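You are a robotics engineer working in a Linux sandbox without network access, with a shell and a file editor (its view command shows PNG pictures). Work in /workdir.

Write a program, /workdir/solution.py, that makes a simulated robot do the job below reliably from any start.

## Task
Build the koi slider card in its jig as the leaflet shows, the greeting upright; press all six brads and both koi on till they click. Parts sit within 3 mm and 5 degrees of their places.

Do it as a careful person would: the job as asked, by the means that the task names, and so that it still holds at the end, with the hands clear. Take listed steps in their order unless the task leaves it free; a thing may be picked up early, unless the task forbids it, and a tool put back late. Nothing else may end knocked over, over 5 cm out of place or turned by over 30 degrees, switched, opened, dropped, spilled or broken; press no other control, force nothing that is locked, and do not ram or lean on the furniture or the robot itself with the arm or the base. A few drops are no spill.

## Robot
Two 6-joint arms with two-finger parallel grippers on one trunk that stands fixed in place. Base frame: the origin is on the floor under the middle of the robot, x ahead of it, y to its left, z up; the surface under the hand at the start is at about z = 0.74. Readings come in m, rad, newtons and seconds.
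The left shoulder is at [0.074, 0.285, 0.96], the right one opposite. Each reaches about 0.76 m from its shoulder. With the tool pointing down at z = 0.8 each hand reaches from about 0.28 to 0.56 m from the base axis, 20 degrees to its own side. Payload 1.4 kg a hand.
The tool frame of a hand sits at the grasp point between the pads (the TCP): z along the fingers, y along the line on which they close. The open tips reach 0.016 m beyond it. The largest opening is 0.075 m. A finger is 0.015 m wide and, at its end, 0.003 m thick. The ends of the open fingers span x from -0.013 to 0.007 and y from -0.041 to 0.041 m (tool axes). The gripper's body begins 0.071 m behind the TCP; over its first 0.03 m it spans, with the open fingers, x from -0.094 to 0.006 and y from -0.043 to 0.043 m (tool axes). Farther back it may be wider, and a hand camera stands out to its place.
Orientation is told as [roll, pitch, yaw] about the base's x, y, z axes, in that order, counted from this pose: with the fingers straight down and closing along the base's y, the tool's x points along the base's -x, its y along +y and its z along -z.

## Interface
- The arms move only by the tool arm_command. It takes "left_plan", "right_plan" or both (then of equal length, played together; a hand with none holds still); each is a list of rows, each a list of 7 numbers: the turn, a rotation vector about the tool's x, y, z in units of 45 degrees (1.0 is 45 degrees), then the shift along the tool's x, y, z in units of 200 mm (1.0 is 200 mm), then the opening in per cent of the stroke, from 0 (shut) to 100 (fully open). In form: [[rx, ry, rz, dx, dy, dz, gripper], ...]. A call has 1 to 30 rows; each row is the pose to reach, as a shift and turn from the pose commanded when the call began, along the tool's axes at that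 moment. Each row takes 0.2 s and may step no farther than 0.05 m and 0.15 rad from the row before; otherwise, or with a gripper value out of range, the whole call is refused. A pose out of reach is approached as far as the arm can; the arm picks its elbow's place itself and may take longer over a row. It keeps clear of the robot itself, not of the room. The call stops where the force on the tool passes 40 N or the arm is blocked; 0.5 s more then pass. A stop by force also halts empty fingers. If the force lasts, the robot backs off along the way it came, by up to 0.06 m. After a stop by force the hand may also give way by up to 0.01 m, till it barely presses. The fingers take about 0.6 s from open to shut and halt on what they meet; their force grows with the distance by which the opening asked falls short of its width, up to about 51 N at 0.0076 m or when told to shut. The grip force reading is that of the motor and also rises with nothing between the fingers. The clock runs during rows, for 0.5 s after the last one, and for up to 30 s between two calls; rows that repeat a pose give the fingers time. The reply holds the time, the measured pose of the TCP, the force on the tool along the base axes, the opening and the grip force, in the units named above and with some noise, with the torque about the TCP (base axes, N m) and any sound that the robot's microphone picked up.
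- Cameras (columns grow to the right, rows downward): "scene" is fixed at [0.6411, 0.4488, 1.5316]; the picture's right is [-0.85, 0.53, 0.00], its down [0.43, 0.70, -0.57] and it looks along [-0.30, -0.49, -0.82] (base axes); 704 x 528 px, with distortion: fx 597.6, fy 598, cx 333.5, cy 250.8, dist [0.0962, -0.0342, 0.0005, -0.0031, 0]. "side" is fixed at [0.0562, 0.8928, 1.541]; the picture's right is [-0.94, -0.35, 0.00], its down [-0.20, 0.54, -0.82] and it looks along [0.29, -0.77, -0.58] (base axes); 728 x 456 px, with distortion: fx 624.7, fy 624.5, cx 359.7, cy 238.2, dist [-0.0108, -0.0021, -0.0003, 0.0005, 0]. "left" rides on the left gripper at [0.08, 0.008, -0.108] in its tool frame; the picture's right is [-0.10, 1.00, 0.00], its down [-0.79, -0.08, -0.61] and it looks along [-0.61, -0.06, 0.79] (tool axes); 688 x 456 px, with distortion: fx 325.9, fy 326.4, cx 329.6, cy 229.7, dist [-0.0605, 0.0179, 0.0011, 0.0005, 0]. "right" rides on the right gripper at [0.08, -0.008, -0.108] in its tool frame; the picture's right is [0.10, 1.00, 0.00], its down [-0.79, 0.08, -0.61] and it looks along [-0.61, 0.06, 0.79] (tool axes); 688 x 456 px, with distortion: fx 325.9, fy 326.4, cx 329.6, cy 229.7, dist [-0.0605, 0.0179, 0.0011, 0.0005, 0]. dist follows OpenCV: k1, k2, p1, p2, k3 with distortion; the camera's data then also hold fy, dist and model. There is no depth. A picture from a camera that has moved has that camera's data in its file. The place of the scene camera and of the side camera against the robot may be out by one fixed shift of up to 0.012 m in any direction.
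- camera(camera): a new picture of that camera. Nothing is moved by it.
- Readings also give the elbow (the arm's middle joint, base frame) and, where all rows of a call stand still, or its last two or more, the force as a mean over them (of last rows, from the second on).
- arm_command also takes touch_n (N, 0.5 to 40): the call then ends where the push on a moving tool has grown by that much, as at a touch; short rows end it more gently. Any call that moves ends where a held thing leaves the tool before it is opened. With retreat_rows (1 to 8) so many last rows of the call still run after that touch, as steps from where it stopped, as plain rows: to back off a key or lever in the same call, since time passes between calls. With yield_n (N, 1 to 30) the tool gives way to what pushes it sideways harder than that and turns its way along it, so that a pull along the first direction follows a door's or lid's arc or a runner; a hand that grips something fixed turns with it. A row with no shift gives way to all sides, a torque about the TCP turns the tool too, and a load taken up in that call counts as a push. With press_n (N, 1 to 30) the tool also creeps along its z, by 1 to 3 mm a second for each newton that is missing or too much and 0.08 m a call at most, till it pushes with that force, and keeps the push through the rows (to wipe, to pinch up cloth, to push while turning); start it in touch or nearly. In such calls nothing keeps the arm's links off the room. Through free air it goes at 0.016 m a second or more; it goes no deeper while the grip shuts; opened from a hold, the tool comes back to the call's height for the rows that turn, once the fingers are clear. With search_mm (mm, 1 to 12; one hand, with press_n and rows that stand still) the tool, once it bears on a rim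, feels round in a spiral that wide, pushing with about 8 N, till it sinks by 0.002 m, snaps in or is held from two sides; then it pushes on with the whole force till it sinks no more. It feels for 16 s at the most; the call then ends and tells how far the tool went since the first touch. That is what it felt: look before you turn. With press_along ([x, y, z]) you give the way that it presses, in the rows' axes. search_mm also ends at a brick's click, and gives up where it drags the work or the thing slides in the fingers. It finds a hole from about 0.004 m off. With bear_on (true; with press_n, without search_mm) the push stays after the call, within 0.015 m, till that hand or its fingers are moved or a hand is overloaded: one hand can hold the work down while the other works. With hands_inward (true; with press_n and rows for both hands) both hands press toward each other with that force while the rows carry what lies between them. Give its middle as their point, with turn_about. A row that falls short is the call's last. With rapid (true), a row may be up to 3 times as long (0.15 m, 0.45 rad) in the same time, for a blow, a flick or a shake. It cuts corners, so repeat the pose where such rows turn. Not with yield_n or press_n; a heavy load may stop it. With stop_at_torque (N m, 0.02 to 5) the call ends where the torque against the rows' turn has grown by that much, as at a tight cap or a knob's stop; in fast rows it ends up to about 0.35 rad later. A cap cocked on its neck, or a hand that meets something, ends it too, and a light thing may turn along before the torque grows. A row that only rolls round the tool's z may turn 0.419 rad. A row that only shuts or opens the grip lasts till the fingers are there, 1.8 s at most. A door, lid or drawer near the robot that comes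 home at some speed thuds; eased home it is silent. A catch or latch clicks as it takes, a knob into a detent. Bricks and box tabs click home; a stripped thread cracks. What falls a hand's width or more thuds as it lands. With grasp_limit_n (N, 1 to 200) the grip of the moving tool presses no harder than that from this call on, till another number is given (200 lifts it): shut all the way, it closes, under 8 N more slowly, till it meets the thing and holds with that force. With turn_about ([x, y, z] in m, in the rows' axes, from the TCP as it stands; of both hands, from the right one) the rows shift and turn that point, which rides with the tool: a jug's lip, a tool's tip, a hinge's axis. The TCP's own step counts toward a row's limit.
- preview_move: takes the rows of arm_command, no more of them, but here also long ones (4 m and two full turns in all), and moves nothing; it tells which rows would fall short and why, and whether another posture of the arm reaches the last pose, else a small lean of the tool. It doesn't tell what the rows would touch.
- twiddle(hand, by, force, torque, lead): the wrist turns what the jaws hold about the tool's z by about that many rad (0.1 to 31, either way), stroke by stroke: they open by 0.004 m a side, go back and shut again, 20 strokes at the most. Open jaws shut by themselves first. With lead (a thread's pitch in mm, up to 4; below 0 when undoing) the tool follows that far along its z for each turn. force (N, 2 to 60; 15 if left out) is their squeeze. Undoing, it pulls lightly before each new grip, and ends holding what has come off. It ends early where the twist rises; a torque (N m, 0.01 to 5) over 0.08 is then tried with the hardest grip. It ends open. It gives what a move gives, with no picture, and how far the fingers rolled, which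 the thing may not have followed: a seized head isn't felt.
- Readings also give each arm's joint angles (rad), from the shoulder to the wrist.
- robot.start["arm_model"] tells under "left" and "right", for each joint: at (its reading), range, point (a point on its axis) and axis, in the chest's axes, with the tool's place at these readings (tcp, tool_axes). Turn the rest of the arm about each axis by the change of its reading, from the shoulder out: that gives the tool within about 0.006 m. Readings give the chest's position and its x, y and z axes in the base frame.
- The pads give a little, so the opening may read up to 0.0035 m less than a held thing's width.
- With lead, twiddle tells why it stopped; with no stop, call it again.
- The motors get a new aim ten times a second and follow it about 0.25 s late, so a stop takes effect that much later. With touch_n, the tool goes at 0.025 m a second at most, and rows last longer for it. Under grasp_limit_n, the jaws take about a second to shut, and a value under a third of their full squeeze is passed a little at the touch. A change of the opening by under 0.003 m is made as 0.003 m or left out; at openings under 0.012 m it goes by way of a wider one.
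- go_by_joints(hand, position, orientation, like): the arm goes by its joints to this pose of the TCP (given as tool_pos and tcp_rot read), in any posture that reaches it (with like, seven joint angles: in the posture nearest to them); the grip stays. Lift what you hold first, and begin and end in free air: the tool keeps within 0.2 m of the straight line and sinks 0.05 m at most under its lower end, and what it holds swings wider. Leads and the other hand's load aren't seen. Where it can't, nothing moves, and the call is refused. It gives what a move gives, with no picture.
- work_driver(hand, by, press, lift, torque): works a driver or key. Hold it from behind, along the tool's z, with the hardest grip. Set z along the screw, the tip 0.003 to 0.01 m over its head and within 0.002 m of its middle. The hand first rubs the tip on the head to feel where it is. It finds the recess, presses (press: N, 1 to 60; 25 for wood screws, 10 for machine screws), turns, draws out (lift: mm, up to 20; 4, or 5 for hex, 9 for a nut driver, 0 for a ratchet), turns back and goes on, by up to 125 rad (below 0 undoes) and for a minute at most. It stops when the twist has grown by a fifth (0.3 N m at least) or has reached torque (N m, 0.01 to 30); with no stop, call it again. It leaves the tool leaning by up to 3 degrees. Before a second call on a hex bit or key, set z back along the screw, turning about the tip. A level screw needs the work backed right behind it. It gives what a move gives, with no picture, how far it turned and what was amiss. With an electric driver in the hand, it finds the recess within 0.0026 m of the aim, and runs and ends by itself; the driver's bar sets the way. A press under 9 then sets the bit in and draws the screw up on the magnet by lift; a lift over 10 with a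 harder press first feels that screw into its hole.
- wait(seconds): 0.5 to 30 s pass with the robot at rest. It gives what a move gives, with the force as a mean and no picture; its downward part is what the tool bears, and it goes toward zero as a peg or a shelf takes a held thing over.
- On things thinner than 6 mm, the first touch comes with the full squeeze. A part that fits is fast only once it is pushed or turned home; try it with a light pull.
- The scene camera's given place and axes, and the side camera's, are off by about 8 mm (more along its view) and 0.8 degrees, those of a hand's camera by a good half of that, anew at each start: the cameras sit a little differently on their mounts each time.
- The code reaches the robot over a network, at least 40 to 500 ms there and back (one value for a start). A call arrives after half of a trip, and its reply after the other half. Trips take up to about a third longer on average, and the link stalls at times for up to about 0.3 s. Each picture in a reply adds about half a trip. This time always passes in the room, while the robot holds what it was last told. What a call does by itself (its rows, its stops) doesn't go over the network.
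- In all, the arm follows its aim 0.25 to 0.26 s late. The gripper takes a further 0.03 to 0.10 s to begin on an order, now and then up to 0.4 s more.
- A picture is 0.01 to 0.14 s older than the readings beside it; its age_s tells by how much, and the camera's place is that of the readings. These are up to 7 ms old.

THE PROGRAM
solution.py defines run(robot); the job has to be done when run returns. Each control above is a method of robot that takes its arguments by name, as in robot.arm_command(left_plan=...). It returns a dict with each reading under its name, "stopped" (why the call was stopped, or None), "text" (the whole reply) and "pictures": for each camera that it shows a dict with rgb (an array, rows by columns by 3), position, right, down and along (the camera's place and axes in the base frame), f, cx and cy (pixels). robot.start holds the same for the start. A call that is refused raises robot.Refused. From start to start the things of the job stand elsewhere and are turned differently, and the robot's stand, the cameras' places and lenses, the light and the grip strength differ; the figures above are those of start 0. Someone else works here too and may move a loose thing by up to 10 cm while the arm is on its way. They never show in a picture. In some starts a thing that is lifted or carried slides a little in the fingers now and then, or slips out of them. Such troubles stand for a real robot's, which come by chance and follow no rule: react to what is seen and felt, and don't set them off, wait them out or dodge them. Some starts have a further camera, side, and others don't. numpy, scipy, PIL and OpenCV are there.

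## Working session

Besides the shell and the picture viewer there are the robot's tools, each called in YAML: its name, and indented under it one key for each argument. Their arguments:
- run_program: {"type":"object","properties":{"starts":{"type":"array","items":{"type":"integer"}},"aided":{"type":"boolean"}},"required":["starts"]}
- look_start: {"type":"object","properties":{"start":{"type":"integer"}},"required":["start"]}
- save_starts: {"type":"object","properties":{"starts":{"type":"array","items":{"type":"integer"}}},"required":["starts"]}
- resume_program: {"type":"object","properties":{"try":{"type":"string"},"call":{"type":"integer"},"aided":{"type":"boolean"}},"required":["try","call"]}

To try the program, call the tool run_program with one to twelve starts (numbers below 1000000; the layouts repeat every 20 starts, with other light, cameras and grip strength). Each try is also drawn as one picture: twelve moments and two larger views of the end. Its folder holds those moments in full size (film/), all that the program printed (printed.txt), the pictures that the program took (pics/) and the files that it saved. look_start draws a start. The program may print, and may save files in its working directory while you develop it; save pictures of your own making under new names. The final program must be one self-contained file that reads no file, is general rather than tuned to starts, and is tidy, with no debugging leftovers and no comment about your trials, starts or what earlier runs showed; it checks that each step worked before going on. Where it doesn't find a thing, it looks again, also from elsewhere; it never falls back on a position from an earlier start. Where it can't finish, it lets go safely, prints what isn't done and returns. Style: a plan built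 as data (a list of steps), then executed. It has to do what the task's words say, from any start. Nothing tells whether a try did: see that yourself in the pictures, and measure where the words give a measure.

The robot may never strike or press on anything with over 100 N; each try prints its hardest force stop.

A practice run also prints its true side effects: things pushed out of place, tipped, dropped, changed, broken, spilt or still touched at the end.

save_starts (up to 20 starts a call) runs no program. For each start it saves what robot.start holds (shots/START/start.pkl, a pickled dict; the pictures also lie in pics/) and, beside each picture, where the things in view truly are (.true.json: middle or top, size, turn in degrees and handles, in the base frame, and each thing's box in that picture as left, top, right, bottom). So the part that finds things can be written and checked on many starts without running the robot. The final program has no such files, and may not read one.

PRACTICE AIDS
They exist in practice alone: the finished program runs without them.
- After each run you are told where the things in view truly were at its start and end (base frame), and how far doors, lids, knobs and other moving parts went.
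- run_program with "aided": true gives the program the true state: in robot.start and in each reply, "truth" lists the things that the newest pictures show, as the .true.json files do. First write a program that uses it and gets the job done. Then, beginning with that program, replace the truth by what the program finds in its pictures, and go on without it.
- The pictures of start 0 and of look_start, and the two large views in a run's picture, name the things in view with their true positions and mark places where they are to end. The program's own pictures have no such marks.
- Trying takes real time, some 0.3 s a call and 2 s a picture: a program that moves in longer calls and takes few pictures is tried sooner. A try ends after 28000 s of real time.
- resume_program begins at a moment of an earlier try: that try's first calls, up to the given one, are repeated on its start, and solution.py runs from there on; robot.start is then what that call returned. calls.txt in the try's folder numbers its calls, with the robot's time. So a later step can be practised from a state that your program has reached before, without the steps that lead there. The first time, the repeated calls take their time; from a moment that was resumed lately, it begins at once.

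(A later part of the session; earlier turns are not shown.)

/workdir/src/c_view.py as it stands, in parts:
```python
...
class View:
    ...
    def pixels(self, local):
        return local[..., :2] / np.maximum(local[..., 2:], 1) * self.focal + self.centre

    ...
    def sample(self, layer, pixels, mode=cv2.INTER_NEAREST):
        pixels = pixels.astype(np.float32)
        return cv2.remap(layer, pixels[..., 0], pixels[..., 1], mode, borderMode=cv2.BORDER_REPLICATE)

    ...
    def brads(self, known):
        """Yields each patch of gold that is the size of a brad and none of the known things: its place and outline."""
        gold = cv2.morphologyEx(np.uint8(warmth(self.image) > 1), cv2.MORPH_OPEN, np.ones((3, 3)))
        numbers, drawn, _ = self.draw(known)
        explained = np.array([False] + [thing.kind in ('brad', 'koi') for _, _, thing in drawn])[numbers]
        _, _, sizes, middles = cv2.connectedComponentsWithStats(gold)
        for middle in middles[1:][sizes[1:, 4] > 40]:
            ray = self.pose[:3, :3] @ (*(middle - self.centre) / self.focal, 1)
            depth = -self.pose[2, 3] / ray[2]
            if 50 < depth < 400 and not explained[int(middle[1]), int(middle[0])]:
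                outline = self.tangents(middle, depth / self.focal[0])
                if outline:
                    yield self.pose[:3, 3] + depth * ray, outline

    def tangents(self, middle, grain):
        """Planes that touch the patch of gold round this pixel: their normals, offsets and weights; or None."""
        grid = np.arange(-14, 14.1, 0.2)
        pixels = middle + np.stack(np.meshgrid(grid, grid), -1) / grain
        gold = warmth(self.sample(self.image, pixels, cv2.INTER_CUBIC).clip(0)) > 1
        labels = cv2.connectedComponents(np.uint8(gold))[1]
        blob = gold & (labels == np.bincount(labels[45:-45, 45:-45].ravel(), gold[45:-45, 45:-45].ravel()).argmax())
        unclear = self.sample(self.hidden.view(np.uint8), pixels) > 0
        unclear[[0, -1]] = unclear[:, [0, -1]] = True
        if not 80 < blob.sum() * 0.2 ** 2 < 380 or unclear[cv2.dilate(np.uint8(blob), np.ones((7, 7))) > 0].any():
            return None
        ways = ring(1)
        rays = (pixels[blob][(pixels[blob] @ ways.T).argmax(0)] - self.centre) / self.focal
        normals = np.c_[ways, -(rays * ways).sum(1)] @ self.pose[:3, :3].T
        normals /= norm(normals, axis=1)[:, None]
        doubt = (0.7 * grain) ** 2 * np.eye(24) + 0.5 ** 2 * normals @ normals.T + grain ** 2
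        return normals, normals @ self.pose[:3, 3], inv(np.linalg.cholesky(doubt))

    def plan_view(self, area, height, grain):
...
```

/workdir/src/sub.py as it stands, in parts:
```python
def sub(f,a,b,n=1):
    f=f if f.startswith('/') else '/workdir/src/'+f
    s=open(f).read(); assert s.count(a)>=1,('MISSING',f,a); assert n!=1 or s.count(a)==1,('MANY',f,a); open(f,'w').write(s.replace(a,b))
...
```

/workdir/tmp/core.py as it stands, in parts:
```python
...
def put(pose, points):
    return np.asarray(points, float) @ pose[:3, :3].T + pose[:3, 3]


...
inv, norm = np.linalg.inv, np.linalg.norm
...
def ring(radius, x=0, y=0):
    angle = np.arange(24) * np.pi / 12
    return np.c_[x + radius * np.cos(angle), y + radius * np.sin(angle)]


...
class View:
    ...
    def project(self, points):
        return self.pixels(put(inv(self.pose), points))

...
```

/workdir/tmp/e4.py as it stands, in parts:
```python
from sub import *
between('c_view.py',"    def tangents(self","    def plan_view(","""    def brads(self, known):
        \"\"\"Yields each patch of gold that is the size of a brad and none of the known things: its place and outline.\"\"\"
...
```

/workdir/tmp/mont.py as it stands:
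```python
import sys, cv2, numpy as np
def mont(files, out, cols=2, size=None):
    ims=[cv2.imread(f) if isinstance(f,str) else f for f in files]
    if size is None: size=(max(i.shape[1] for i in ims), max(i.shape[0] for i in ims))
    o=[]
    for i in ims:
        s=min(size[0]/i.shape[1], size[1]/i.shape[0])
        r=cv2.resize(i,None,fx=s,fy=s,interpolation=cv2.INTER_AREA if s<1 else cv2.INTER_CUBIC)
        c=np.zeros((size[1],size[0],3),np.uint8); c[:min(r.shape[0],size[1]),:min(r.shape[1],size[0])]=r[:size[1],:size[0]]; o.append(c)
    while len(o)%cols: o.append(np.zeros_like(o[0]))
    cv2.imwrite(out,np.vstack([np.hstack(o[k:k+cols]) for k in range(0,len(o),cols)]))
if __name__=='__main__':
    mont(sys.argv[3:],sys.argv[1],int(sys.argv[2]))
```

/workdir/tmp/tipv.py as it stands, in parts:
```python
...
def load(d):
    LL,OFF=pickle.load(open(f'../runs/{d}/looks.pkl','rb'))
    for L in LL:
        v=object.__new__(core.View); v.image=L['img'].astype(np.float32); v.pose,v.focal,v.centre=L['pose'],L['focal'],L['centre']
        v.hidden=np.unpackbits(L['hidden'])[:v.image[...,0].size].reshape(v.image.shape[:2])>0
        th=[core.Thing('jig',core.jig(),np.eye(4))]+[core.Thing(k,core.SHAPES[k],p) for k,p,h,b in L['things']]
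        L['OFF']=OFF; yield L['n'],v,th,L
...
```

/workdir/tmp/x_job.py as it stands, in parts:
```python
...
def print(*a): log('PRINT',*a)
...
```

```bash
cd /workdir/src && cat f_plan.py g_job.py
```

```text
# ---------------------------------------------------------------- choosing a move

CARRY_HEIGHT = 42
GAP_TO_PICK, GAP_TO_LEAVE, GREATEST_DROP = 8, 5, 4
SPINS = np.array([frame(vector=(0, 0, spin)) for spin in np.radians(np.arange(0, 360, 15))])
# Tilts in degrees at which a brad is let go to right it, and the cost of the work that is then left.
RIGHTING = {0: 0, 15: 0.1, 28: 0.4, 90: 4, 100: 4.3, 108: 4.8}


@dataclass
class Move:
    arm: Arm
    part: Thing
    hold: np.ndarray             # the tool's pose in the part's frame
    seat: np.ndarray             # the part's pose at the end
    cost: float
    final: bool = False          # else the part is only set down, to be gripped anew


def tilt_cost(lean, roll):
    return 0.4 * abs(lean) + 1.5 * np.maximum(lean, 0) ** 2 + 2.6 * abs(roll)


def level_holds(name):
    """Yields the holds for a level part and their costs, tilt by tilt of the tool, the most upright first."""
    kind = KINDS[name]
    sides = np.radians(np.arange(0, 360, 15)) if name == 'lily pad' else (np.pi / 2, -np.pi / 2)
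    tilts = itertools.product(np.radians(np.arange(-40, 51, 10)), np.radians(np.arange(-18, 19, 6)))
    for lean, roll in sorted(tilts, key=lambda angles: tilt_cost(*angles)):
        found = []
        for side, offset, (rank, tip) in itertools.product(sides, kind.offsets, enumerate(kind.tips)):
            pose = tool_pose((0, 0, 0), side, lean, roll)
            ends = put(pose, [[(x, s * kind.width / 2, 16) for x in (-3.7, 5.4)] for s in (-1, 1)])
            corner = ends[:, ends[0, :, 2].argmin()]
            middle = (ends.mean((0, 1)) + corner.mean(0) * abs(lean)) / (1 + abs(lean))
            pose = moved(pose, (-middle[0], offset - middle[1], tip - corner[:, 2].max()))
            end = put(inv(pose), (0, 87 * np.sign(pose[1, 0]), 3))
            end_unseen = kind.long and 80 - end[0] < 0.1 * (108 + end[2])
            found.append((pose, abs(offset) / 100 + rank + end_unseen))
        yield tilt_cost(lean, roll), *map(np.array, zip(*found))


def turning_holds():
    """Holds on a brad's middle, across its axis, from all round the closing line."""
    holds = np.array([tool_pose(BRAD_MIDDLE, np.pi / 2, lean) @ frame((-1, 0, -12.5))
                      for lean in np.radians(np.arange(0, 360, 5))])
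    return [(0, holds, np.zeros(len(holds)))]


def alike(name, poses):
    """These poses and, of a slider or a brad, all turns of them about its axis."""
    poses = np.reshape(poses, (-1, 1, 4, 4))
    return (poses @ SPINS if name in ('slider', 'brad') else poses).reshape(-1, 4, 4)


def aloft(tools, points, height=CARRY_HEIGHT):
    """The tool poses lifted till these points, in the tool's frame, are all that high."""
    tools = np.array(tools)
    tools[..., 2, 3] = height - (tools[..., 2, :3] @ points.T).min(-1)
    return tools


def posture_costs(arm, tools, usable):
    """What it costs the arm to take each of these tool poses and the pose above it."""
    costs = np.full(len(tools), np.inf)
    usable = usable & (tools[:, 2, 2] < -0.5) & (abs(tools[:, 2, 1]) < 0.33) & (arm.leeway(tools) > -35)
    if usable.any():
        tools = np.vstack([tools[usable], aloft(tools[usable], hand_points(STROKE))])
        angles, reached = arm.postures(tools)
        cramped = np.clip((10 - arm.leeway(tools)) / 25, 0, None)
        slack = np.minimum(angles - arm.limits[:, 0], arm.limits[:, 1] - angles).min(1)
        stretch = np.clip((0.9 - angles[:, 2]) / 0.4, 0, None) ** 2
        cost = np.clip(0.25 - slack, 0, 1) + stretch + cramped + 0.05 * np.abs(angles[:, 5])
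        for failed in arm.failures:
            cost += 0.6 * (norm(gap(tools, failed) * (1, 1, 1, 50, 50, 50), axis=1) < 15)
        cost[~reached] = np.inf
        costs[usable] = cost.reshape(2, -1).max(0)
    return costs


def hand_cost(tools):
    return tilt_cost(np.arctan2(-tools[:, 2, 0], -tools[:, 2, 2]), np.arcsin(tools[:, 2, 1])) / 2


def release_costs(arm, tools, relief, width, greatest_drop):
    """What it costs to let go at these tool poses, or as far above them as the fingers need."""
    points = np.vstack([hand_points(width + more) for more in (0, GAP_TO_LEAVE)])
    drop, upright = np.full(len(tools), np.inf), tools[:, 2, 2] < -0.5
    drop[upright] = np.clip(0.5 - relief.room(tools[upright], points), 0, None)
    tools, usable = tools.copy(), drop <= greatest_drop
    tools[usable, 2, 3] += drop[usable]
    return posture_costs(arm, tools, usable) + drop / 10 + hand_cost(tools)


def grip_costs(arm, tools, reliefs, width, usable):
    """What it costs to grip at these tool poses; it costs more where it is tight or out of sight."""
    points = np.vstack([hand_points(width + more) for more in (0, GAP_TO_PICK)])
    usable, (close, wide) = usable & (tools[:, 2, 2] < -0.5), reliefs
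    usable[usable] = close.room(tools[usable], points) > 0.4
    costs = posture_costs(arm, tools, usable)
    usable = costs < np.inf
    costs[usable] += 1.0 * (wide.room(tools[usable], points) < 0.4) + 1.5 * (wide.room(tools[usable], SIGHT) < 0)
    return 0.6 * costs + hand_cost(tools)


def choose_move(scene, starts, seats, holds, greatest_drop, seat_costs=0.0, least=np.inf):
    """The cheapest way for one arm to take a part from one of its poses in starts to one of the seats."""
    width, ledge, best = KINDS[next(iter(starts)).kind].width, scene.arms[0].ledge(), None
    around = {part: [Relief(scene.others(part) + [ledge], margin) for margin in (1, 4)] for part in starts}
    at_seat = Relief([thing for thing in scene.things if thing not in starts or len(starts) > 1] + [ledge], 1)
    for floor, ways, way_costs in holds:
        if floor > least:
            break
        releases = seats[:, None] @ ways
        for arm in scene.arms:
            placing = release_costs(arm, releases.reshape(-1, 4, 4), at_seat, width, greatest_drop)
            placing = (placing.reshape(len(seats), -1).T + seat_costs).T
            rest = placing.min(0) + way_costs + 0.1 * (arm is not scene.working)
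            for part, poses in starts.items() if rest.min() < least else ():
                grips = poses[:, None] @ ways
                costs = grip_costs(arm, grips.reshape(-1, 4, 4), around[part], width, np.tile(rest < least, len(poses)))
                costs = costs.reshape(len(poses), -1) + rest
                i, j = np.unravel_index(costs.argmin(), costs.shape)
                hold = inv(part.pose) @ grips[i, j]
                seat = releases[placing[:, j].argmin(), j] @ inv(hold)
                cost = costs[i, j] + norm(gap(part.pose, seat)[:2]) / 2000
                if cost < least:
                    best, least = Move(arm, part, hold, seat, cost), cost
    return best


def carry(scene, parts, seats, greatest_drop, least=np.inf):
    name = parts[0].kind
    return choose_move(scene, {part: alike(name, part.pose) for part in parts}, alike(name, seats),
                       level_holds(name), greatest_drop, least=least)


def free_places(scene, part):
    """Level poses at which the part can be set down: in the racks, or where the arms reach the board best."""
    kind, others = KINDS[part.kind], scene.others(part)
    corners = np.vstack([corners for corners, _ in part.solids])
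    footprint = (np.linspace(0, 1, 25)[:, None, None] * corners).reshape(-1, 3)
    relief = Relief(others, 12 if kind.long else 25)
    places = [frame((x, y, 0)) for x in range(-175, 71, 35) for y in range(-315, 316, 35)]
    places = [place for place in places if relief.at(put(place, footprint)).max() <= 0]
    chosen = []
    for side in (-1, 1):
        handy = put(scene.arms[0].base, (350, 110 * side, TABLE_HEIGHT))
        places.sort(key=lambda place: norm(place[:3, 3] - handy))
        chosen, places = chosen + places[:2], places[2:]
    if kind.long:
        relief = Relief(others, 8)
        racked = [frame((x, y, RAIL_TOP)) for (near, far), y in RACKS
                  for x in np.arange(near + kind.width / 2 + 3, far - kind.width / 2, 30)]
        chosen += [place for place in racked if relief.at(put(place, footprint)).max() <= RAIL_TOP + 0.5]
    return chosen


def righting_move(scene, brad):
    """Turns a tipped brad towards upright; if no grip allows that, takes it as it lies to where one will."""
    places = free_places(scene, brad)
    ends = [(frame(place[:3, 3], (0, 0, yaw)) @ frame(vector=(np.radians(slant * sign), 0, 0)), cost)
            for place in places[::2] for yaw in np.radians(np.arange(0, 360, 30)) for sign in (-1, 1)
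            for slant, cost in RIGHTING.items() if np.radians(slant + 20) < tilt(brad.pose)]
    seats, costs = map(np.array, zip(*ends))
    seats[:, 2, 3] = -(seats[:, 2, :3] @ brad.solids[0][0].T).min(1)
    move = choose_move(scene, {brad: alike('brad', brad.pose)}, seats, turning_holds(), GREATEST_DROP, costs)
    if move:
        return move
    rise = put(brad.pose, BRAD_MIDDLE)[2] - brad.corners()[:, 2].min() - BRAD_MIDDLE[2]
    standing = frame(put(brad.pose, BRAD_MIDDLE) - BRAD_MIDDLE)
    return choose_move(scene, {brad: alike('brad', standing)}, alike('brad', [raised(place, rise) for place in places]),
                       level_holds('brad'), GREATEST_DROP)


def next_move(scene, parts, seat):
    """The move to the seat or, where that is awkward or can't be made, the one that prepares it."""
    name = parts[0].kind
    level = [part for part in parts if name != 'brad' or tilt(part.pose) < 0.2]
    direct = level and carry(scene, level, [seat], KINDS[name].drop)
    if direct:
        direct.final = True
        if direct.cost < 1.5:
            return direct
    stops = [Thing(name, SHAPES[name], place) for place in free_places(scene, parts[0])] if level else []
    while stops:
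        onward = carry(scene, stops, [seat], KINDS[name].drop, direct.cost - 0.9 if direct else np.inf)
        if not onward:
            break
        first = carry(scene, level, [onward.part.pose], GREATEST_DROP)
        if first:
            return first
        stops.remove(onward.part)
    return direct or next(filter(None, (righting_move(scene, part) for part in parts if part not in level)), None)

# ---------------------------------------------------------------- the job

@dataclass(frozen=True)
class Step:
    kind: str
    where: str
    seat: tuple
    click: bool = False


def pin(row, end, height):
    return ROWS[row], PIN_Y[end], height


PLAN = (
    [Step('strip', f'on the {row} pins', (x, 0, CARD_TOP)) for row, x in ROWS.items()]
    + [Step('slider', f'in the {lane} lane', (x, 0, CARD_TOP)) for lane, x in LANES.items()]
    + [Step(f'{colour} band', f'on the {row} strip', (ROWS[row], 0, 7))
       for colour, row in (('mint', 'far'), ('teal', 'middle'), ('blue', 'near'))]
    + [Step('lily pad', f'on the far {end} pin', pin('far', end, 10)) for end in PIN_Y]
    + [Step('banner', 'on the near pins', (ROWS['near'], 0, 10))]
    + [Step('brad', f'on the {row} {end} pin', pin(row, end, 10 if row == 'middle' else 13), click=True)
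       for row in ROWS for end in PIN_Y]
    + [Step('koi', f'on the {lane} slider', (x, 0, 10), click=True) for lane, x in LANES.items()]
)
GRIP_FORCE, PRESS_FORCES = 30, (10, 14, 17, 20, 23, 26, 29, 32)
# Shifts along the board with which a part is tried on its pins.
FEELERS = ((0, 0), (0, 0), (0, 1.3), (0, -1.3), (1.3, 0), (-1.3, 0), (0, 2.6), (0, -2.6))
STEADY, SLID = spread(1, 0.5, 0.4, 0.006, 0.006, 0.01), spread(6, 0.5, 4, 0.01, 0.12, 0.015)


class Job(Scene):

    def clear_height(self, tool):
        points = hand_points(STROKE)
        if self.held:
            corners = put(self.in_hand @ inv(self.held.pose), self.held.corners())
            points = np.vstack([hand_points(KINDS[self.held.kind].width), corners])
        return aloft(tool, points)

    def lift(self, arm):
        self.rise(arm, self.clear_height(arm.tool)[2, 3])

    def watch(self, arm):
        view = self.look(arm)
        if view is None:
            raise Trouble('the board is not in sight')
        return view

    def confirm(self, arm, part, doubt, reaches):
        """Measures the part that is to be gripped anew; it must still be where it was."""
        view, before = self.watch(arm), part.pose
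        fit = self.fit_part(view, part, doubt, reaches)
        if fit.seen < 10 or fit.support < 0.5 or norm(gap(before, part.pose) * (1, 1, 1, 0, 0, 60)) > 4:
            self.loose.remove(part)
            self.update(view)
            raise Trouble(f'the {part.kind} is not where it was')

    def pick(self, move):
        arm, part, kind = move.arm, move.part, KINDS[move.part.kind]
        part.pose = part.pose @ frame(vector=(0, 0, move.spin))
        self.use(arm)
        self.lift(arm)
        arm.opening = STROKE
        arm.travel(self.clear_height(part.pose @ move.hold))
        self.confirm(arm, part, LEVEL, (12, 6, 3, 3))
        arm.opening = kind.width + GAP_TO_PICK + 12
        arm.lower(raised(part.pose @ move.hold, 16), 8)
        self.confirm(arm, part, LEVEL, (6, 3, 3))
        arm.opening = kind.width + GAP_TO_PICK
        if arm.lower(part.pose @ move.hold, 4) > 2:
            raise Trouble(f'something is in the way beside the {part.kind}')
        arm.grip(0, grasp_limit_n=GRIP_FORCE)
        if abs(arm.width + 1 - kind.width) > 3:
            raise Trouble(f'the grip on the {part.kind} failed')
        self.fit_part(self.watch(arm), part, spread(2, 2, 0.3, 0.002, 0.002, 0.03), (6, 3, 3))
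        self.held, self.in_hand = part, inv(arm.tool) @ part.pose
        arm.move(raised(arm.tool, 12), pace=4)
        self.lift(arm)

    def check_held(self, arm):
        """Finds how the part lies in the fingers: it may have slid along them or swung between them."""
        part = self.held
        if arm.width + 4 < KINDS[part.kind].width:
            raise Trouble(f'the {part.kind} slipped out')
        view, axes = self.watch(arm), np.kron(np.eye(2), arm.tool[:3, :3])
        start = part.pose
        fit = self.fit_part(view, part, axes @ STEADY @ axes.T, (5, 3, 3))
        if fit.support < 0.9:
            part.pose = start
            slid = self.fit_part(view, part, axes @ SLID @ axes.T, (20, 12, 6, 3, 3))
            fit = slid if slid.support * slid.seen > 1.2 * fit.support * fit.seen + 3 else fit
        part.pose = fit.pose
        self.in_hand = inv(arm.tool) @ part.pose

    def insert(self, move, step):
        """Brings the held part over its seat and down onto its pins or post."""
        arm, part, kind = move.arm, move.part, KINDS[move.part.kind]
        entry = {'slider': 7, 'koi': 16}.get(part.kind, PIN_TOP) - move.seat[2, 3]
        around, leaving = Relief(self.others(part), 1), hand_points(kind.width + GAP_TO_LEAVE)
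        for feeler in FEELERS:
            seat = moved(move.seat, (*feeler, 0))
            self.check_held(arm)
            arm.lower(raised(seat, entry + 10) @ inv(self.in_hand), 5)
            self.check_held(arm)
            goal = seat @ inv(self.in_hand)
            drop = 0 if step.click else max(0.5, 0.5 - around.room(goal[None], leaving)[0])
            left = drop + arm.lower(raised(goal, drop), 2.2, guided=entry - drop)
            if left < entry - (1.7 if step.click else 2.5):
                return
            arm.move(raised(goal, entry + 18), pace=4)
        raise Trouble(f'the {part.kind} does not go on')

    def press_home(self, arm):
        arm.grip(0, grasp_limit_n=200)
        try:
            for force in PRESS_FORCES:
                arm.press(put(arm.tool, self.in_hand[:3, 3]), force)
                if any(sound in str(arm.reply.get('heard')) for sound in ('snap', 'click')):
                    return
            raise Trouble(f'the {self.held.kind} does not click')
        finally:
            arm.press(arm.tool[:3, 3], 0)

    def place(self, move, step):
        arm, part, kind = move.arm, move.part, KINDS[move.part.kind]
        arm.travel(self.clear_height(move.seat @ inv(self.in_hand)))
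        self.insert(move, step)
        if step.click:
            self.press_home(arm)
        arm.grip(kind.width + GAP_TO_LEAVE)
        self.held, part.pose = None, move.seat
        self.lift(arm)
        arm.grip(STROKE)
        fit = self.fit_part(self.watch(arm), part, spread(1.5, 1.5, 0.3, 0.003, 0.003, 0.03), (6, 3, 3))
        if part.kind != 'slider':
            part.pose = move.seat
        self.loose.remove(part)
        self.built.append(part)

    def seat_for(self, step):
        if step.kind == 'koi':
            slider = min((part for part in self.built if part.kind == 'slider'),
                         key=lambda part: abs(part.pose[0, 3] - step.seat[0]))
            return frame((*slider.pose[:2, 3], step.seat[2]))
        return frame(step.seat)

    def do(self, step):
        for _ in range(4):
            if step.kind in self.missing():
                self.survey(step.kind)
            parts = [part for part in self.loose if part.kind == step.kind]
            move = parts and choose_move(self, parts, [self.seat_for(step)])
            if not move:
                return False
            try:
                self.pick(move)
                self.place(move, step)
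                return True
            except Trouble as trouble:
                print(trouble)
                if self.held:
                    return False
        return False


def run(robot):
    job = Job(robot)
    job.find_board()
    job.survey()
    for step in PLAN:
        if not job.do(step):
            print('not done:', step)
            break
```

```bash
cd /workdir && cat src/build.py src/resume.py src/sub.py; echo ------; cat tmp/dev.py; echo ------; cat tmp/x_job.py; echo -----; cat tmp/plantest.py; echo ------; cat tmp/survtest.py; echo -----; cat tmp/tipv.py; echo ----; cat tmp/replay.py; ls tmp runs
```

```text
import sys,glob
def core(): return ''.join(open(f).read() for f in sorted(glob.glob('/workdir/src/[a-r]_*.py')))
if __name__=='__main__':
    s=core(); open('/workdir/tmp/core.py','w').write(s)
    for f in sys.argv[1:]: s+='\n\n'+open(f).read()
    open('/workdir/solution.py','w').write(s)
import sys,pickle,zlib,base64,os
d,k=sys.argv[1],int(sys.argv[2]); last=int(sys.argv[3]) if len(sys.argv)>3 else 99; first=int(sys.argv[4]) if len(sys.argv)>4 else k
n,b=pickle.load(open(f'/workdir/runs/{d}/states.pkl','rb'))[k]
total=len([l for l in open(f'/workdir/runs/{d}/calls.txt') if l.split() and l.split()[0].rstrip(':.').isdigit()]); own=len(pickle.load(open(f'/workdir/runs/{d}/rec.pkl','rb'))[1]) if os.path.exists(f'/workdir/runs/{d}/rec.pkl') else total
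open('/workdir/tmp/x_blob.py','w').write(f"FIRST,LAST={first},{last}\nBLOB={base64.b64encode(zlib.compress(b))!r}\n")
os.system('cd /workdir/src; python3 build.py ../tmp/dev.py ../tmp/x_job.py ../tmp/x_blob.py '+' '.join(sys.argv[5:])); print('resume at call',n+total-own,total,own)
def sub(f,a,b,n=1):
    f=f if f.startswith('/') else '/workdir/src/'+f
    s=open(f).read(); assert s.count(a)>=1,('MISSING',f,a); assert n!=1 or s.count(a)==1,('MANY',f,a); open(f,'w').write(s.replace(a,b))
def between(f,a,b,new):
    f=f if f.startswith('/') else '/workdir/src/'+f
    s=open(f).read(); i=s.index(a); j=s.index(b,i) if b else len(s); open(f,'w').write(s[:i]+new+s[j:])
------
import pickle, time, os, builtins
np.set_printoptions(precision=2,suppress=True,linewidth=170)
LOG=[]; T0=time.time()
def log(*a):
    LOG.append('%3d '%REC.n+' '.join(str(x) for x in a))
class Recorder:
    def __init__(s,robot):
        s.r=robot; s.start=robot.start; s.Refused=robot.Refused; s.calls=[]; s.n=0; s.truth=robot.start.get('truth')
    def __getattr__(s,name):
        def f(**kw):
            s.n+=1; rep=getattr(s.r,name)(**kw)
            lite=dict(rep)
            if 'pictures' in rep: lite['pictures']={k:{a:b for a,b in v.items() if a!='rgb'} for k,v in rep['pictures'].items()}
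            if rep.get('truth'): s.truth=rep['truth']
            s.calls.append((name,kw,lite))
            extra=[l for l in rep['text'].split('\n') if not l.startswith(('left_','right_','time','chest','left joints','right joints'))]
            if name!='camera' and extra: log('   >>',' | '.join(extra)[:300])
            return rep
        return f
def fs(v): return '['+' '.join('%g'%(x+0) for x in np.round(v,1))+']'
def f6(d): return fs(np.asarray(d)*([1,1,1,1e3,1e3,1e3] if len(d)==6 else 1))
def p6(T): return fs(np.r_[T[:3,3],np.degrees(Rotation.from_matrix(T[:3,:3]).as_euler('xyz'))])
_learn=Arm.learn
def learn(self,fit):
    before=self.modelled(self.angles[None],self.faults)[0][0]; b2=self.tool; _learn(self,fit)
    log('cam',self.side,'seen',fit.seen,'sup %.2f'%fit.support,'model err',f6(gap(before,self.tool)),'local err',f6(gap(b2,self.tool)[:3]))
Arm.learn=learn
_run=globals().get('run')
def dev(robot,body):
    global REC
    REC=Recorder(robot)
    try: body(REC)
    except Exception:
        import traceback; log(traceback.format_exc()); print('EXC',traceback.format_exc()[-300:])
    finally:
        log('cpu %.0f real %.0f'%(time.process_time(),time.time()-T0))
        if not type(robot).__name__=='Replay':
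            pickle.dump(({k:v for k,v in robot.start.items()},REC.calls),open('rec.pkl','wb')); open('log.txt','w').write('\n'.join(LOG)+'\n')
------
OFF=None
def tru(part):
    if not REC.truth: return ''
    global OFF
    if OFF is None:
        c=[t for t in REC.start['truth'] if 'banner' in t['name']] or None
        if c is None: return ''
        OFF=np.array(c[0]['centre'])*1000-(-160,245,11.5)
    key={'strip':'strip','mint band':'mint','teal band':'teal','blue band':'blue'}.get(part.kind,part.kind)
    c=part.corners(); loc=put(inv(part.pose),c); mid=put(part.pose,(loc.min(0)+loc.max(0))/2)
    ts=[t for t in REC.truth if key in t['name']]
    if not ts: return ''
    t=min(ts,key=lambda t:norm(np.array(t['centre'])*1000-OFF-mid)); d=np.array(t['centre'])*1000-OFF-mid
    return '' if norm(d)>30 else 'TRUE-est %s %s'%(f6(d),'y%.0f t%.0f'%(t.get('yaw',0),t.get('tilt',0)))
def wrap(cls,name,after,before=None):
    f=getattr(cls,name)
    def g(self,*a,**k):
        b=before(self,*a,**k) if before else None
        r=f(self,*a,**k); after(self,r,b,*a,**k); return r
    setattr(cls,name,g)
DEPTH=[0]
def _b(self,*a,**k): DEPTH[0]+=1
def _a(self,r,b,view): DEPTH[0]-=1; log('  update missing',self.missing())
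wrap(Scene,'update',_a,_b)
def _a(self,r,b,view,part,doubt,reaches):
    if not DEPTH[0]: log('  fit',part.kind,'seen',r.seen,'sup %.2f'%r.support,p6(part.pose),'moved',f6(gap(b,part.pose)),tru(part))
wrap(Scene,'fit_part',_a,lambda s,v,p,d,r:p.pose)
wrap(Arm,'lower',lambda s,r,b,g,*a,**k:log('  lower left %.1f'%r,'calls',REC.n-b,'miss',f6(gap(s.tool,g)),'lag %.1f'%gap(s.command,s.reading)[2],'Fz',s.push),lambda *a,**k:REC.n)
wrap(Arm,'press',lambda s,r,b,p,f:log('  press',f,'F',s.reply[s.side+'_force'],'tool',p6(s.tool@DOWN),'w %.1f'%s.width))
wrap(Arm,'grip',lambda s,r,b,o,**k:log('  grip',o,'width %.1f'%s.width,'force',s.reply[s.side+'_grasp_force']))
_cm=choose_move
def choose_move(scene,parts,seats,*a,**k):
    t=time.process_time(); m=_cm(scene,parts,seats,*a,**k)
    if m is None: log('=== no move',parts[0].kind)
    else: log('===',m.part.kind,m.arm.side,'at',p6(m.part.pose),'spin %.0f'%np.degrees(m.spin),'hold',p6(m.hold@DOWN),'seat',p6(m.seat),'%.1fs'%(time.process_time()-t))
    return m
_init=Job.__init__
def _i(self,robot):
    global S
    S=self; _init(self,robot)
Job.__init__=_i
def _a(s,r,b,*a):
    for t in s.loose if not a else []: log('   known',t.kind,p6(t.pose),t.seen,tru(t))
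wrap(Scene,'survey',_a)
STATES={}
class _P(pickle.Pickler):
    def persistent_id(s,o):
        if isinstance(o,Recorder): return 'robot'
        if isinstance(o,type) and o.__name__ in('Job','Arm','Thing','Move'): return o.__name__
    def reducer_override(s,o):
        if type(o).__name__ in('Job','Arm','Thing','Move'): return (copyreg._reconstructor,(type(o),object,None),o.__dict__)
        return NotImplemented
class _U(pickle.Unpickler):
    def persistent_load(s,p): return REC if p=='robot' else globals()[p]
import io,copyreg,zlib,base64
def _b(self,step):
    keep=[a.reply for a in self.arms]
    for a in self.arms: a.reply={k:v for k,v in a.reply.items() if k not in('pictures','truth')}
    b=io.BytesIO(); _P(b).dump((self,OFF)); STATES[PLAN.index(step)]=(REC.n,b.getvalue()); log('##### step',PLAN.index(step),step.kind,step.where)
    for a,r in zip(self.arms,keep): a.reply=r
    if type(REC.r).__name__!='Replay': pickle.dump(STATES,open('states.pkl','wb'))
wrap(Job,'do',lambda *a:None,_b)
def resumed(robot):
    global S,OFF
    S,OFF=_U(io.BytesIO(zlib.decompress(base64.b64decode(BLOB)))).load()
    for t in S.things[1:]: t.solids=SHAPES[t.kind]
    for step in PLAN[FIRST:LAST]:
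        if not S.do(step): print('not done',step); break
_print=print
def print(*a): log('PRINT',*a)
_run=run
def run(robot): dev(robot,resumed if 'BLOB' in globals() else _run)

-----
import sys,pickle,json,glob,time
from core import *
import core
OFFS={0:(0,0),1:(0,150),2:(-100,0),3:(100,0),4:(50,50),5:(0,50),6:(100,150),7:(0,50),8:(50,50),9:(50,200),10:(50,150),11:(50,0),12:(0,100),13:(0,200),14:(-50,0),15:(-50,0),16:(50,100),17:(0,200),18:(-50,0),19:(0,150)}
def truth(k):
    T={}
    for f in glob.glob(f'../shots/{k}/pics/*.true.json'):
        for t in json.load(open(f))['things']: T[(t['name'],tuple(t['centre']))]=t
    return list(T.values())
def make(k):
    class R: pass
    r=R(); r.start=pickle.load(open(f'../shots/{k}/start.pkl','rb')); S=Job(r)
    c=np.array([487+OFFS[k][0],-55+OFFS[k][1],749.])
    for a in S.arms: a.stand=frame(-c)
    def add(n,x,y,z): S.loose.append(Thing(n,SHAPES[n],frame((x,y,z))))
    for x in (-24,24,72): add('strip',x,-245,10)
    for n,x in (('banner',-160),('teal band',-90),('mint band',-15),('blue band',60)): add(n,x,245,10)
    for y in (-190,-290): add('koi',-90,y,8); add('lily pad',-160,y,10)
    for t in truth(k):
        for n in ('slider','brad'):
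            if n in t['name']: p=np.array(t['centre'])*1000-c; add(n,p[0],p[1],0 if p[2]>2 else -9)
    return S
def desc(m):
    h=np.degrees(Rotation.from_matrix((m.hold@DOWN)[:3,:3]).as_euler('xyz')); q,_=m.arm.postures([m.part.pose@frame(vector=(0,0,m.spin))@m.hold,m.seat@m.hold],0)
    return '%s%s y%.0f l%.0f r%.0f e%.0f/%.0f'%(m.part.kind[:4],m.arm.side[0].upper(),m.hold[1,3],-h[1],h[0],*np.degrees(q[:,2]))
if __name__=='__main__':
  for k in eval(sys.argv[1]):
    S=make(k); out=[]; t=time.time()
    for st in PLAN:
        parts=[p for p in S.loose if p.kind==st.kind]
        if not parts: continue
        m=choose_move(S,parts,[frame(st.seat)])
        if m is None: out.append(st.kind+' NONE'); p=parts[0]
        else: out.append(desc(m)); p=m.part; S.working=m.arm
        S.loose.remove(p); p.pose=frame(st.seat); S.built.append(p)
    print(k,'%.0fs'%(time.time()-t),' | '.join(out))
------
from tipv import *
from core import *
import time,sys,json,os
OUT={}
for s in eval(sys.argv[1]):
    V=list(load(f'027_start{s}')); S=object.__new__(Scene); S.jig=V[0][2][0]; S.loose=[]; S.built=[]; S.held=None; t=time.time()
    for n,v,th,L in V[1:]:
        if L['target'] is None: S.update(v)
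    print(s,'%.0fs'%(time.time()-t),'missing',S.missing(),' '.join('(%.0f,%.0f,%.0f t%.0f y%.0f n%d)'%(*put(p.pose,(0,0,5.5)),np.degrees(tilt(p.pose)),np.degrees(np.arctan2(p.pose[1,2],p.pose[0,2])),len(p.outlines)) for p in S.loose if p.kind=='brad'))
    pickle.dump([(p.kind,p.pose) for p in S.loose],open(f'found_{s}.pkl','wb'))
-----
import pickle,numpy as np,cv2,core
from mont import mont
def load(d):
    LL,OFF=pickle.load(open(f'../runs/{d}/looks.pkl','rb'))
    for L in LL:
        v=object.__new__(core.View); v.image=L['img'].astype(np.float32); v.pose,v.focal,v.centre=L['pose'],L['focal'],L['centre']
        v.hidden=np.unpackbits(L['hidden'])[:v.image[...,0].size].reshape(v.image.shape[:2])>0
        th=[core.Thing('jig',core.jig(),np.eye(4))]+[core.Thing(k,core.SHAPES[k],p) for k,p,h,b in L['things']]
        L['OFF']=OFF; yield L['n'],v,th,L
if __name__=='__main__':
    ims=[]
    for s in (3,6,9,14,15,18):
        for n,v,th,L in load(f'027_start{s}'):
            if L['target'] is not None:
                c=v.project(L['target']).astype(int); im=cv2.copyMakeBorder(L['img'][...,::-1],40,40,40,40,0)[c[1]+5:c[1]+75,c[0]+5:c[0]+75]
                im=cv2.resize(im,(175,175),interpolation=cv2.INTER_CUBIC); cv2.putText(im,'%d:%d %d,%d'%(s,n,*L['target'][:2]),(2,12),0,0.4,(0,255,255),1); ims.append(im)
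    mont(ims,'m1.png',8)
----
import glob,pickle,cv2,sys,runpy
class End(BaseException): pass
class Replay:
    class Refused(Exception): pass
    def __init__(s,d,stop=None):
        s.d=d; s.start,s.calls=pickle.load(open(d+'/rec.pkl','rb')); s.i=0; s.files=sorted((f for f in glob.glob(d+'/pics/*.png') if '/000_' not in f),key=lambda f:int(f.split('/')[-1].split('_')[0])); s.stop=stop or len(s.calls); s.files=s.files[len(s.files)-sum(len(r.get('pictures',{})) for n,k,r in s.calls):]
    def __getattr__(s,name):
        def f(**kw):
            if s.i>=s.stop: raise End
            n,k,rep=s.calls[s.i]; s.i+=1
            if n!=name or set(k)-{'grasp_limit_n'}!=set(kw)-{'grasp_limit_n'}: print('diverged at',s.i,n,name); raise End
            rep=dict(rep)
            if 'pictures' in rep: rep['pictures']={c:dict(v,rgb=cv2.imread(s.files.pop(0))[...,::-1].copy()) for c,v in rep['pictures'].items()}
            return rep
        return f
def replay(d,stop=None,patch=None):
    g={'__name__':'sol'}; import types; m=types.ModuleType('sol'); sys.modules['sol']=m; exec(compile(open('/workdir/solution.py').read(),'solution.py','exec'),m.__dict__)
    if patch: patch(m)
    try: m.run(Replay(d,stop))
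    except End: pass
    return m
if __name__=='__main__':
    m=replay(sys.argv[1],int(sys.argv[2]) if len(sys.argv)>2 else None); print('\n'.join(m.LOG))
runs:
002_start0
003_start14
004_start14
005_start2
006_start2
007_start2
008_start0
008_start2
008_start3
008_start8
009_start0
009_start6
010_start6
010_start9
011_start6
011_start9
012_start0
013_start0
014_start0
015_start0
016_start0
017_start0
018_start0
019_start0
020_start0
020_start2
021_start2
022_start2
023_start2
024_start2
025_start2
026_start2
027_start14
027_start15
027_start18
027_start3
027_start6
027_start9

tmp:
ba.py
ba14.pkl
ban.py
ban2.py
base.py
blob.py
bs.py
cal.py
cal2.py
core.py
dev.py
e1.py
e2.py
e3.py
e4.py
far.py
fing.py
found_14.pkl
found_15.pkl
found_18.pkl
found_3.pkl
found_6.pkl
found_9.pkl
geo.py
geo2.py
hl.py
jk.py
jl.py
kin.py
looks.py
looks_020_start0.pkl
looks_020_start2.pkl
m1.png
m2.png
m3.png
mixt.py
mont.py
o1.txt
o2.txt
ov.py
ov2.py
plantest.py
plat.pkl
plat.py
plat2.py
pv.py
pv2.py
pv3.py
pv4.py
pv5.py
pv6.py
reach.py
replay.py
rows.pkl
shots
src_bak1
survtest.py
t1.py
t2.py
t3.py
t4.py
t5.py
t6.py
t7.py
t8.py
tipc.py
tipd.py
tipv.py
tipv2.py
views.py
vis.py
x_blob.py
x_ctl.py
x_fing.py
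x_job.py
x_lag.py
x_model.py
x_prev.py
x_survey.py
x_tip.py
```

View /workdir/start0/pics/000_scene.png

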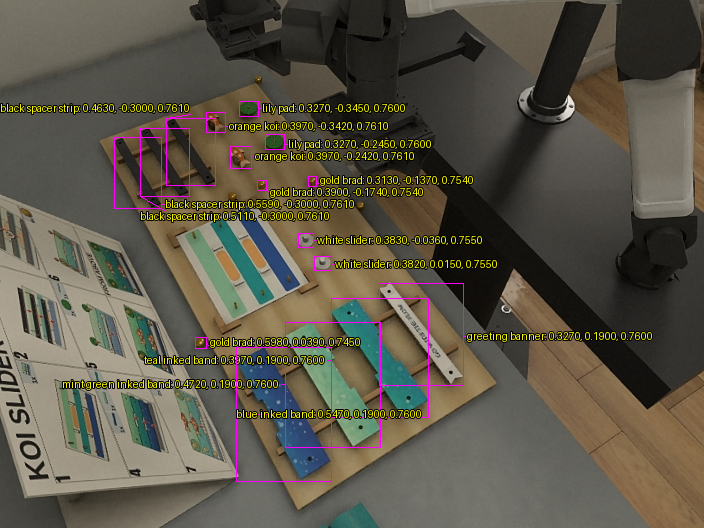

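```bash
cd /workdir/src && cat > /tmp/e.py <<'EOF'
from sub import *
sub('c_view.py','''        _, _, sizes, middles = cv2.connectedComponentsWithStats(gold)
''','''        rim = cv2.morphologyEx(np.uint8(numbers > 0), cv2.MORPH_GRADIENT, np.ones((7, 7)))
        _, _, sizes, middles = cv2.connectedComponentsWithStats(gold)
''')
sub('c_view.py','self.tangents(middle, depth / self.focal[0])','self.tangents(middle, depth / self.focal[0], rim)')
sub('c_view.py','''    def tangents(self, middle, grain):
        """Planes that touch the patch of gold round this pixel: their normals, offsets and weights; or None."""
''','''    def tangents(self, middle, grain, rim):
        """Planes that touch the patch of gold round this pixel: their normals, offsets and weights; or None.

        Those on the board's rim are left out, as it may cut the patch off.
        """
''')
sub('c_view.py','''        ways = ring(1)
        rays = (pixels[blob][(pixels[blob] @ ways.T).argmax(0)] - self.centre) / self.focal
        normals = np.c_[ways, -(rays * ways).sum(1)] @ self.pose[:3, :3].T
        normals /= norm(normals, axis=1)[:, None]
        doubt = (0.7 * grain) ** 2 * np.eye(24) + 0.5 ** 2 * normals @ normals.T + grain ** 2
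''','''        ways = ring(1)
        touches = pixels[blob][(pixels[blob] @ ways.T).argmax(0)]
        normals = np.c_[ways, -((touches - self.centre) / self.focal * ways).sum(1)] @ self.pose[:3, :3].T
        normals /= norm(normals, axis=1)[:, None]
        own = 0.7 * grain + 3.0 * self.sample(rim, touches[None])[0]
        doubt = np.diag(own ** 2) + 0.5 ** 2 * normals @ normals.T + grain ** 2
''')
sub('c_view.py','Those on the board\'s rim are left out, as it may cut the patch off.','Those on the board\'s rim count for little, as it may cut the patch off.')
EOF
PYTHONPATH=. python3 /tmp/e.py && python3 build.py && cd ../tmp && cat blob.py && python3 survtest.py '[3,6]'
```

```text
from tipv import *
from core import *
ims=[]
for s,pt in ((3,(106,-39,-2)),(6,(-228,-100,-3))):
    V=list(load(f'027_start{s}')); rel=Relief([V[0][2][0]]); B=[]
    for n,v,th,L in V[1:]:
        if L['target'] is not None: continue
        rest=[t for t in V[-1][2] if t.kind!='brad']
        for pl,o in v.brads(rest):
            B.append(pl[:2].round())
            if norm(pl[:2]-pt[:2])<25: print(s,n,pl.round(),'%.0f'%lay_brad([o],LOW,rel)[0])
        c=v.project(np.array(pt,float)).astype(int)
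        if 20<c[0]<700 and 20<c[1]<470 and not v.hidden[c[1],c[0]]:
            im=cv2.resize(cv2.copyMakeBorder(L['img'],40,40,40,40,0)[c[1]+15:c[1]+65,c[0]+15:c[0]+65],(140,140),interpolation=cv2.INTER_CUBIC)
            a=im[...,::-1].copy(); cv2.putText(a,'%d:%d'%(s,n),(2,12),0,0.4,(0,255,255),1); ims+=[a,cv2.applyColorMap((warmth(im.astype(float))*128).clip(0,255).astype(np.uint8),cv2.COLORMAP_TURBO)]
    print(s,[b.tolist() for b in B if all(norm(b-t.pose[:2,3])>20 for t in V[-1][2] if t.kind=='brad')])
mont(ims,'m1.png',10)
3 18s missing [] (-208,43,6 t0 y0 n8) (-190,71,6 t0 y0 n8) (98,110,6 t0 y0 n5) (106,-39,-2 t90 y-10 n3) (-221,-105,-4 t0 y0 n3) (-224,-32,-4 t0 y0 n3)
6 22s missing ['brad'] (-128,46,6 t0 y0 n9) (-223,282,-4 t0 y0 n5) (72,122,6 t0 y0 n3) (-143,-119,6 t0 y0 n8) (-228,-100,-3 t180 y-90 n1)
```

```bash
cd /workdir/tmp && cat ban2.py | head -30; grep -n "press\|snap" ../runs/025_start2/log.txt | head -40 | cut -c1-170; grep -n "step\|press\|snap\|lower\|fit" ../runs/026_start2/log.txt | head -60 | cut -c1-190
```

```text
from tipv import *
from core import *
from ov import overlay
ims=[]
for s,ns in ((15,(6,10,12)),(9,(8,10,12))):
    V=list(load(f'027_start{s}'))
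    for n,v,th,L in V[1:]:
        if n in ns:
            p=Thing('banner',SHAPES['banner'],frame((-160,245,10))); T=[t for t in V[-1][2] if t.kind!='banner']+[p]
            ims.append(overlay(None,v,T,[p],4,(np.array([-160,290,12.]),45)))
mont(ims,'m1.png',3)
21: 38   press 10 F [0.4, -0.7, 9.9] tool [45.8 76.4 31 0.1 9.7 44.8] w 12.7
22: 39   press 14 F [1.0, -1.0, 13.2] tool [45.6 76.7 30.3 0.2 9.6 44.8] w 12.7
23: 40    >> heard: snap
24: 40   press 17 F [-0.9, 1.1, 17.5] tool [45.5 77.1 28.8 0.4 9.4 44.8] w 12.7
25: 41   press 0 F [-2.5, 0.5, 1.3] tool [45.5 76.2 31.5 0.1 10 44.8] w 12.7
49: 80   press 10 F [-0.5, -1.1, 9.7] tool [44.7 -72.9 29.7 0.1 0 30.3] w 12.7
50: 81   press 14 F [-1.9, -1.9, 14.0] tool [44.5 -72.8 28.9 0.1 0 30.3] w 12.7
51: 82    >> heard: snap
52: 82   press 17 F [0.8, 0.1, 16.6] tool [44.5 -72.7 27.8 -0.1 0.2 30.3] w 12.7
53: 83   press 0 F [-6.1, -1.8, 0.4] tool [44.3 -72.9 29.7 -0.1 0.1 30.3] w 12.7
77:121   press 10 F [-3.4, -3.3, 8.8] tool [1.8 75 26.2 -0.6 0.1 14.6] w 12.7
78:122    >> heard: snap
79:122   press 14 F [-0.8, -0.1, 12.8] tool [1.7 75.3 24.9 -0.8 0 14.6] w 12.7
80:123   press 0 F [-0.9, -1.4, 0.0] tool [2.1 75.1 27.2 -0.4 0.1 14.7] w 12.7
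103:163   press 10 F [0.7, 0.3, 9.2] tool [3.2 -71.2 27.3 -0.3 10 29.8] w 12.7
104:164   press 14 F [-1.3, -1.6, 14.0] tool [3.4 -71.2 26.8 -0.2 10.1 29.9] w 12.7
105:165    >> heard: snap
106:165   press 17 F [-1.1, -1.9, 17.0] tool [3.4 -71.1 25.4 -0.4 10.1 29.9] w 12.7
107:166   press 0 F [-1.2, -1.5, 0.1] tool [2.4 -72.2 28 -0.4 10.5 29.9] w 12.7
1:  0 ##### step 17 koi on the far slider
4:  3   fit koi seen 120 sup 0.88 [-90.5 -190.9 8.1 0 0 0.3] moved [-0.4 -0.4 0 0.1 0 -1.7] TRUE-est [0.5 0 -0.1] y-90 t0
5:  6   lower left -1.5 calls 3 miss [1 0.1 1.5 1 -7.6 0.9] lag 0.1 Fz -0.3
7:  7   fit koi seen 120 sup 0.93 [-90.6 -191.5 8.1 0 0 0.5] moved [-0.1 -0.6 0.1 0.1 0 3.2] TRUE-est [0.6 0.6 -0.1] y-90 t0
8: 11   lower left 0.5 calls 4 miss [-1 -0.4 -0.5 -0.7 1.1 0.6] lag 0.5 Fz 1.1
11: 13   fit koi seen 120 sup 0.93 [-90.1 -191 8.2 0 0 -0.1] moved [0.5 0.5 0.1 0 0 -11.3] TRUE-est [1.1 1.1 0.8] y-91 t1
13: 17   fit koi seen 137 sup 0.86 [25.3 0.9 46.9 0.4 -0.1 -0.3] moved [0 -0.2 0.1 2.6 0.3 -5.7] TRUE-est [-0.3 0.2 1.1] y-91 t0
14: 17   fit koi seen 138 sup 0.93 [25.4 -0.1 48.4 0 -0.1 -0.4] moved [0.1 -1.2 1.7 -5.1 0.7 -6.1] TRUE-est [-0.4 1.2 -0.4] y-91 t0
15: 22   lower left 0.5 calls 5 miss [-0.3 -0.2 -0.5 0.8 4.6 0] lag 3.0 Fz 0.9
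17: 23   fit koi seen 138 sup 0.85 [23.3 0.8 26.6 0.1 -0.2 -0.2] moved [0 -0.1 0.1 1.6 0.4 -1.4] TRUE-est [-0.3 0.3 0.4] y-90 t1
18: 23   fit koi seen 136 sup 0.88 [23.4 -0.1 27.9 -0.2 -0.2 -0.1] moved [0.1 -0.9 1.4 -3.8 1.5 -1.2] TRUE-est [-0.4 1.1 -0.9] y-90 t1
19: 37   lower left 0.8 calls 14 miss [-1.5 -0.9 -0.8 -3.1 8.5 -0.2] lag 12.1 Fz 4.8
21: 39   press 10 F [1.3, 0.4, 9.1] tool [23.7 -0.3 29.9 -0.4 0.2 91.2] w 21.4
22: 40   press 14 F [1.0, -0.1, 13.5] tool [23.3 -0.1 29 -0.2 0.2 91.2] w 21.4
23: 41    >> heard: snap
24: 41   press 17 F [0.6, -0.2, 16.8] tool [22.7 0 27.7 0 0.2 91.2] w 21.4
25: 42   press 0 F [0.5, 0.1, 1.4] tool [24.7 0.4 30.2 -0.4 0.2 91.1] w 21.4
29: 46   fit koi seen 203 sup 0.76 [23.9 3.6 10.1 0 0 0.7] moved [1.1 3.3 0.1 0.3 0 12.6] TRUE-est [0.1 -0.6 0.9] y-90 t0
30: 46 ##### step 18 koi on the near slider
33: 49   fit koi seen 120 sup 0.88 [-90.5 -290.2 8 0 0 0.2] moved [0 1.2 0 0.1 0 3.8] TRUE-est [0.5 -0.7 -0.1] y-90 t0
34: 52   lower left -0.8 calls 3 miss [0.8 -0.5 0.8 -0.2 1.1 -2.1] lag -0.5 Fz -0.2
36: 53   fit koi seen 120 sup 0.93 [-90.3 -290 8.1 0 0 0.6] moved [0.2 0.2 0.1 0.1 0 6.2] TRUE-est [0.4 -0.9 -0.1] y-90 t0
37: 57   lower left 0.5 calls 4 miss [-0.2 -0.2 -0.5 0.8 4.3 -3.7] lag 1.0 Fz -0.2
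40: 59   fit koi seen 120 sup 0.96 [-91.1 -290 8.2 0 0 0.4] moved [-0.8 0 0.1 0.1 0 -3.8] TRUE-est [0.1 0 0.8] y-90 t0
41: 63   fit koi seen 132 sup 0.79 [-21.3 1 47 0.3 -0.3 -0.2] moved [0 -0.2 0.1 2.5 -0.1 -4.6] TRUE-est [0.3 0.1 1] y-91 t1
42: 63   fit koi seen 139 sup 0.80 [-21.3 0.3 48 0.5 -0.2 -0.2] moved [0.1 -0.9 1.1 5.6 0.7 -5.7] TRUE-est [0.3 0.9 0] y-91 t1
43: 68   lower left -0.4 calls 5 miss [0.5 -0.2 0.4 -0.1 -0.3 -1.2] lag 2.5 Fz 0.0
44: 69   fit koi seen 134 sup 0.60 [-22.5 0.6 25.7 0.1 0 -0.1] moved [0 0 0.1 2.1 0 -3.3] TRUE-est [0.4 0.5 0.3] y-90 t0
45: 69   fit koi seen 134 sup 0.65 [-22.4 -0.1 26.6 0.2 0 -0.1] moved [0 -0.6 1 4.1 0.3 -3] TRUE-est [0.4 1.2 -0.6] y-90 t0
46: 79   lower left 4.3 calls 10 miss [-1.5 -0.8 -4.3 -2.2 5.4 2.2] lag 13.1 Fz 5.0
47: 81   fit koi seen 134 sup 0.72 [-21.3 0 31 -0.5 0.3 -0.1] moved [0 -0.1 0.1 1.7 0.1 1.3] TRUE-est [0.3 0.1 0] y-90 t1
48: 81   fit koi seen 136 sup 0.74 [-21.2 -0.8 32 -0.4 0.3 -0.1] moved [0.1 -0.9 1.1 2.4 0.2 1] TRUE-est [0.2 0.8 -1] y-90 t1
49: 84   lower left -0.4 calls 3 miss [-0.5 -0.5 0.4 -3.9 -0.5 0.8] lag 1.8 Fz 0.0
50: 85   fit koi seen 134 sup 0.65 [-21.4 0.9 25.6 0.2 0 -0.1] moved [0 0 0 0.3 0 -0.6] TRUE-est [-0.6 0.2 0.4] y-90 t0
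51: 85   fit koi seen 136 sup 0.63 [-21.4 0.3 26.5 -0.1 0 -0.1] moved [0.1 -0.6 0.9 -5.3 0.3 -0.6] TRUE-est [-0.6 0.8 -0.5] y-90 t0
52: 98   lower left 0.9 calls 13 miss [-0.6 0.1 -0.9 4.6 9.5 -1.4] lag 12.1 Fz 6.3
54:100   press 10 F [0.3, 0.5, 10.1] tool [-21.3 -2.2 28.9 -0.1 0.6 90.7] w 21.4
55:101   press 14 F [-0.5, 0.6, 13.0] tool [-22 -1.5 28.6 -0.1 0.5 90.8] w 21.4
56:102    >> heard: snap
57:102   press 17 F [2.3, -0.1, 16.3] tool [-22.4 -1.1 27.7 0 0.6 90.9] w 21.4
58:103   press 0 F [0.0, -0.3, 0.1] tool [-21.1 -2 29.6 -0.3 0.8 90.9] w 21.4
61:107   fit koi seen 199 sup 0.62 [-21.2 1 10.1 0 0 0.6] moved [0.8 0.7 0.1 0.4 -0.1 10.8] TRUE-est [0.2 -0.9 0.9] y-90 t0
```

```bash
cd /workdir/tmp && cat > ink.py <<'EOF'
from tipv import *
from core import *
ims=[]; P=[]
for s in (3,6,9,14,15,18):
    pose=[p for k,p in pickle.load(open(f'found_{s}.pkl','rb')) if k=='banner'][0]
    for n,v,th,L in load(f'027_start{s}'):
        g=np.stack(np.broadcast_arrays(np.arange(10,-10,-0.25)[:,None],np.arange(87,-87,-0.25),3),-1)
        px=v.project(put(pose,g)); hid=v.sample(v.hidden.view(np.uint8),px)[:,100:-100].mean()
        if hid<0.01 and len(ims)<12:
            im=v.sample(v.image,px,cv2.INTER_LINEAR); ims.append(im[...,::-1].clip(0,255).astype(np.uint8)); P.append(im[20:60].mean((0,2)))
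cv2.imwrite('m1.png',np.vstack(ims))
P=np.array(P); P/=np.percentile(P,90,axis=1)[:,None]
print(np.round(P.mean(0).reshape(-1,4).mean(1)*100).astype(int)[25:150])
EOF
python3 ink.py
```

```text
Traceback (most recent call last):
  File "/workdir/tmp/ink.py", line 5, in <module>
    pose=[p for k,p in pickle.load(open(f'found_{s}.pkl','rb')) if k=='banner'][0]
         ~~~~~~~~~~~~~~~~~~~~~~~~~~~~~~~~~~~~~~~~~~~~~~~~~~~~~~~~~~~~~~~~~~~~~~^^^
IndexError: list index out of range
```

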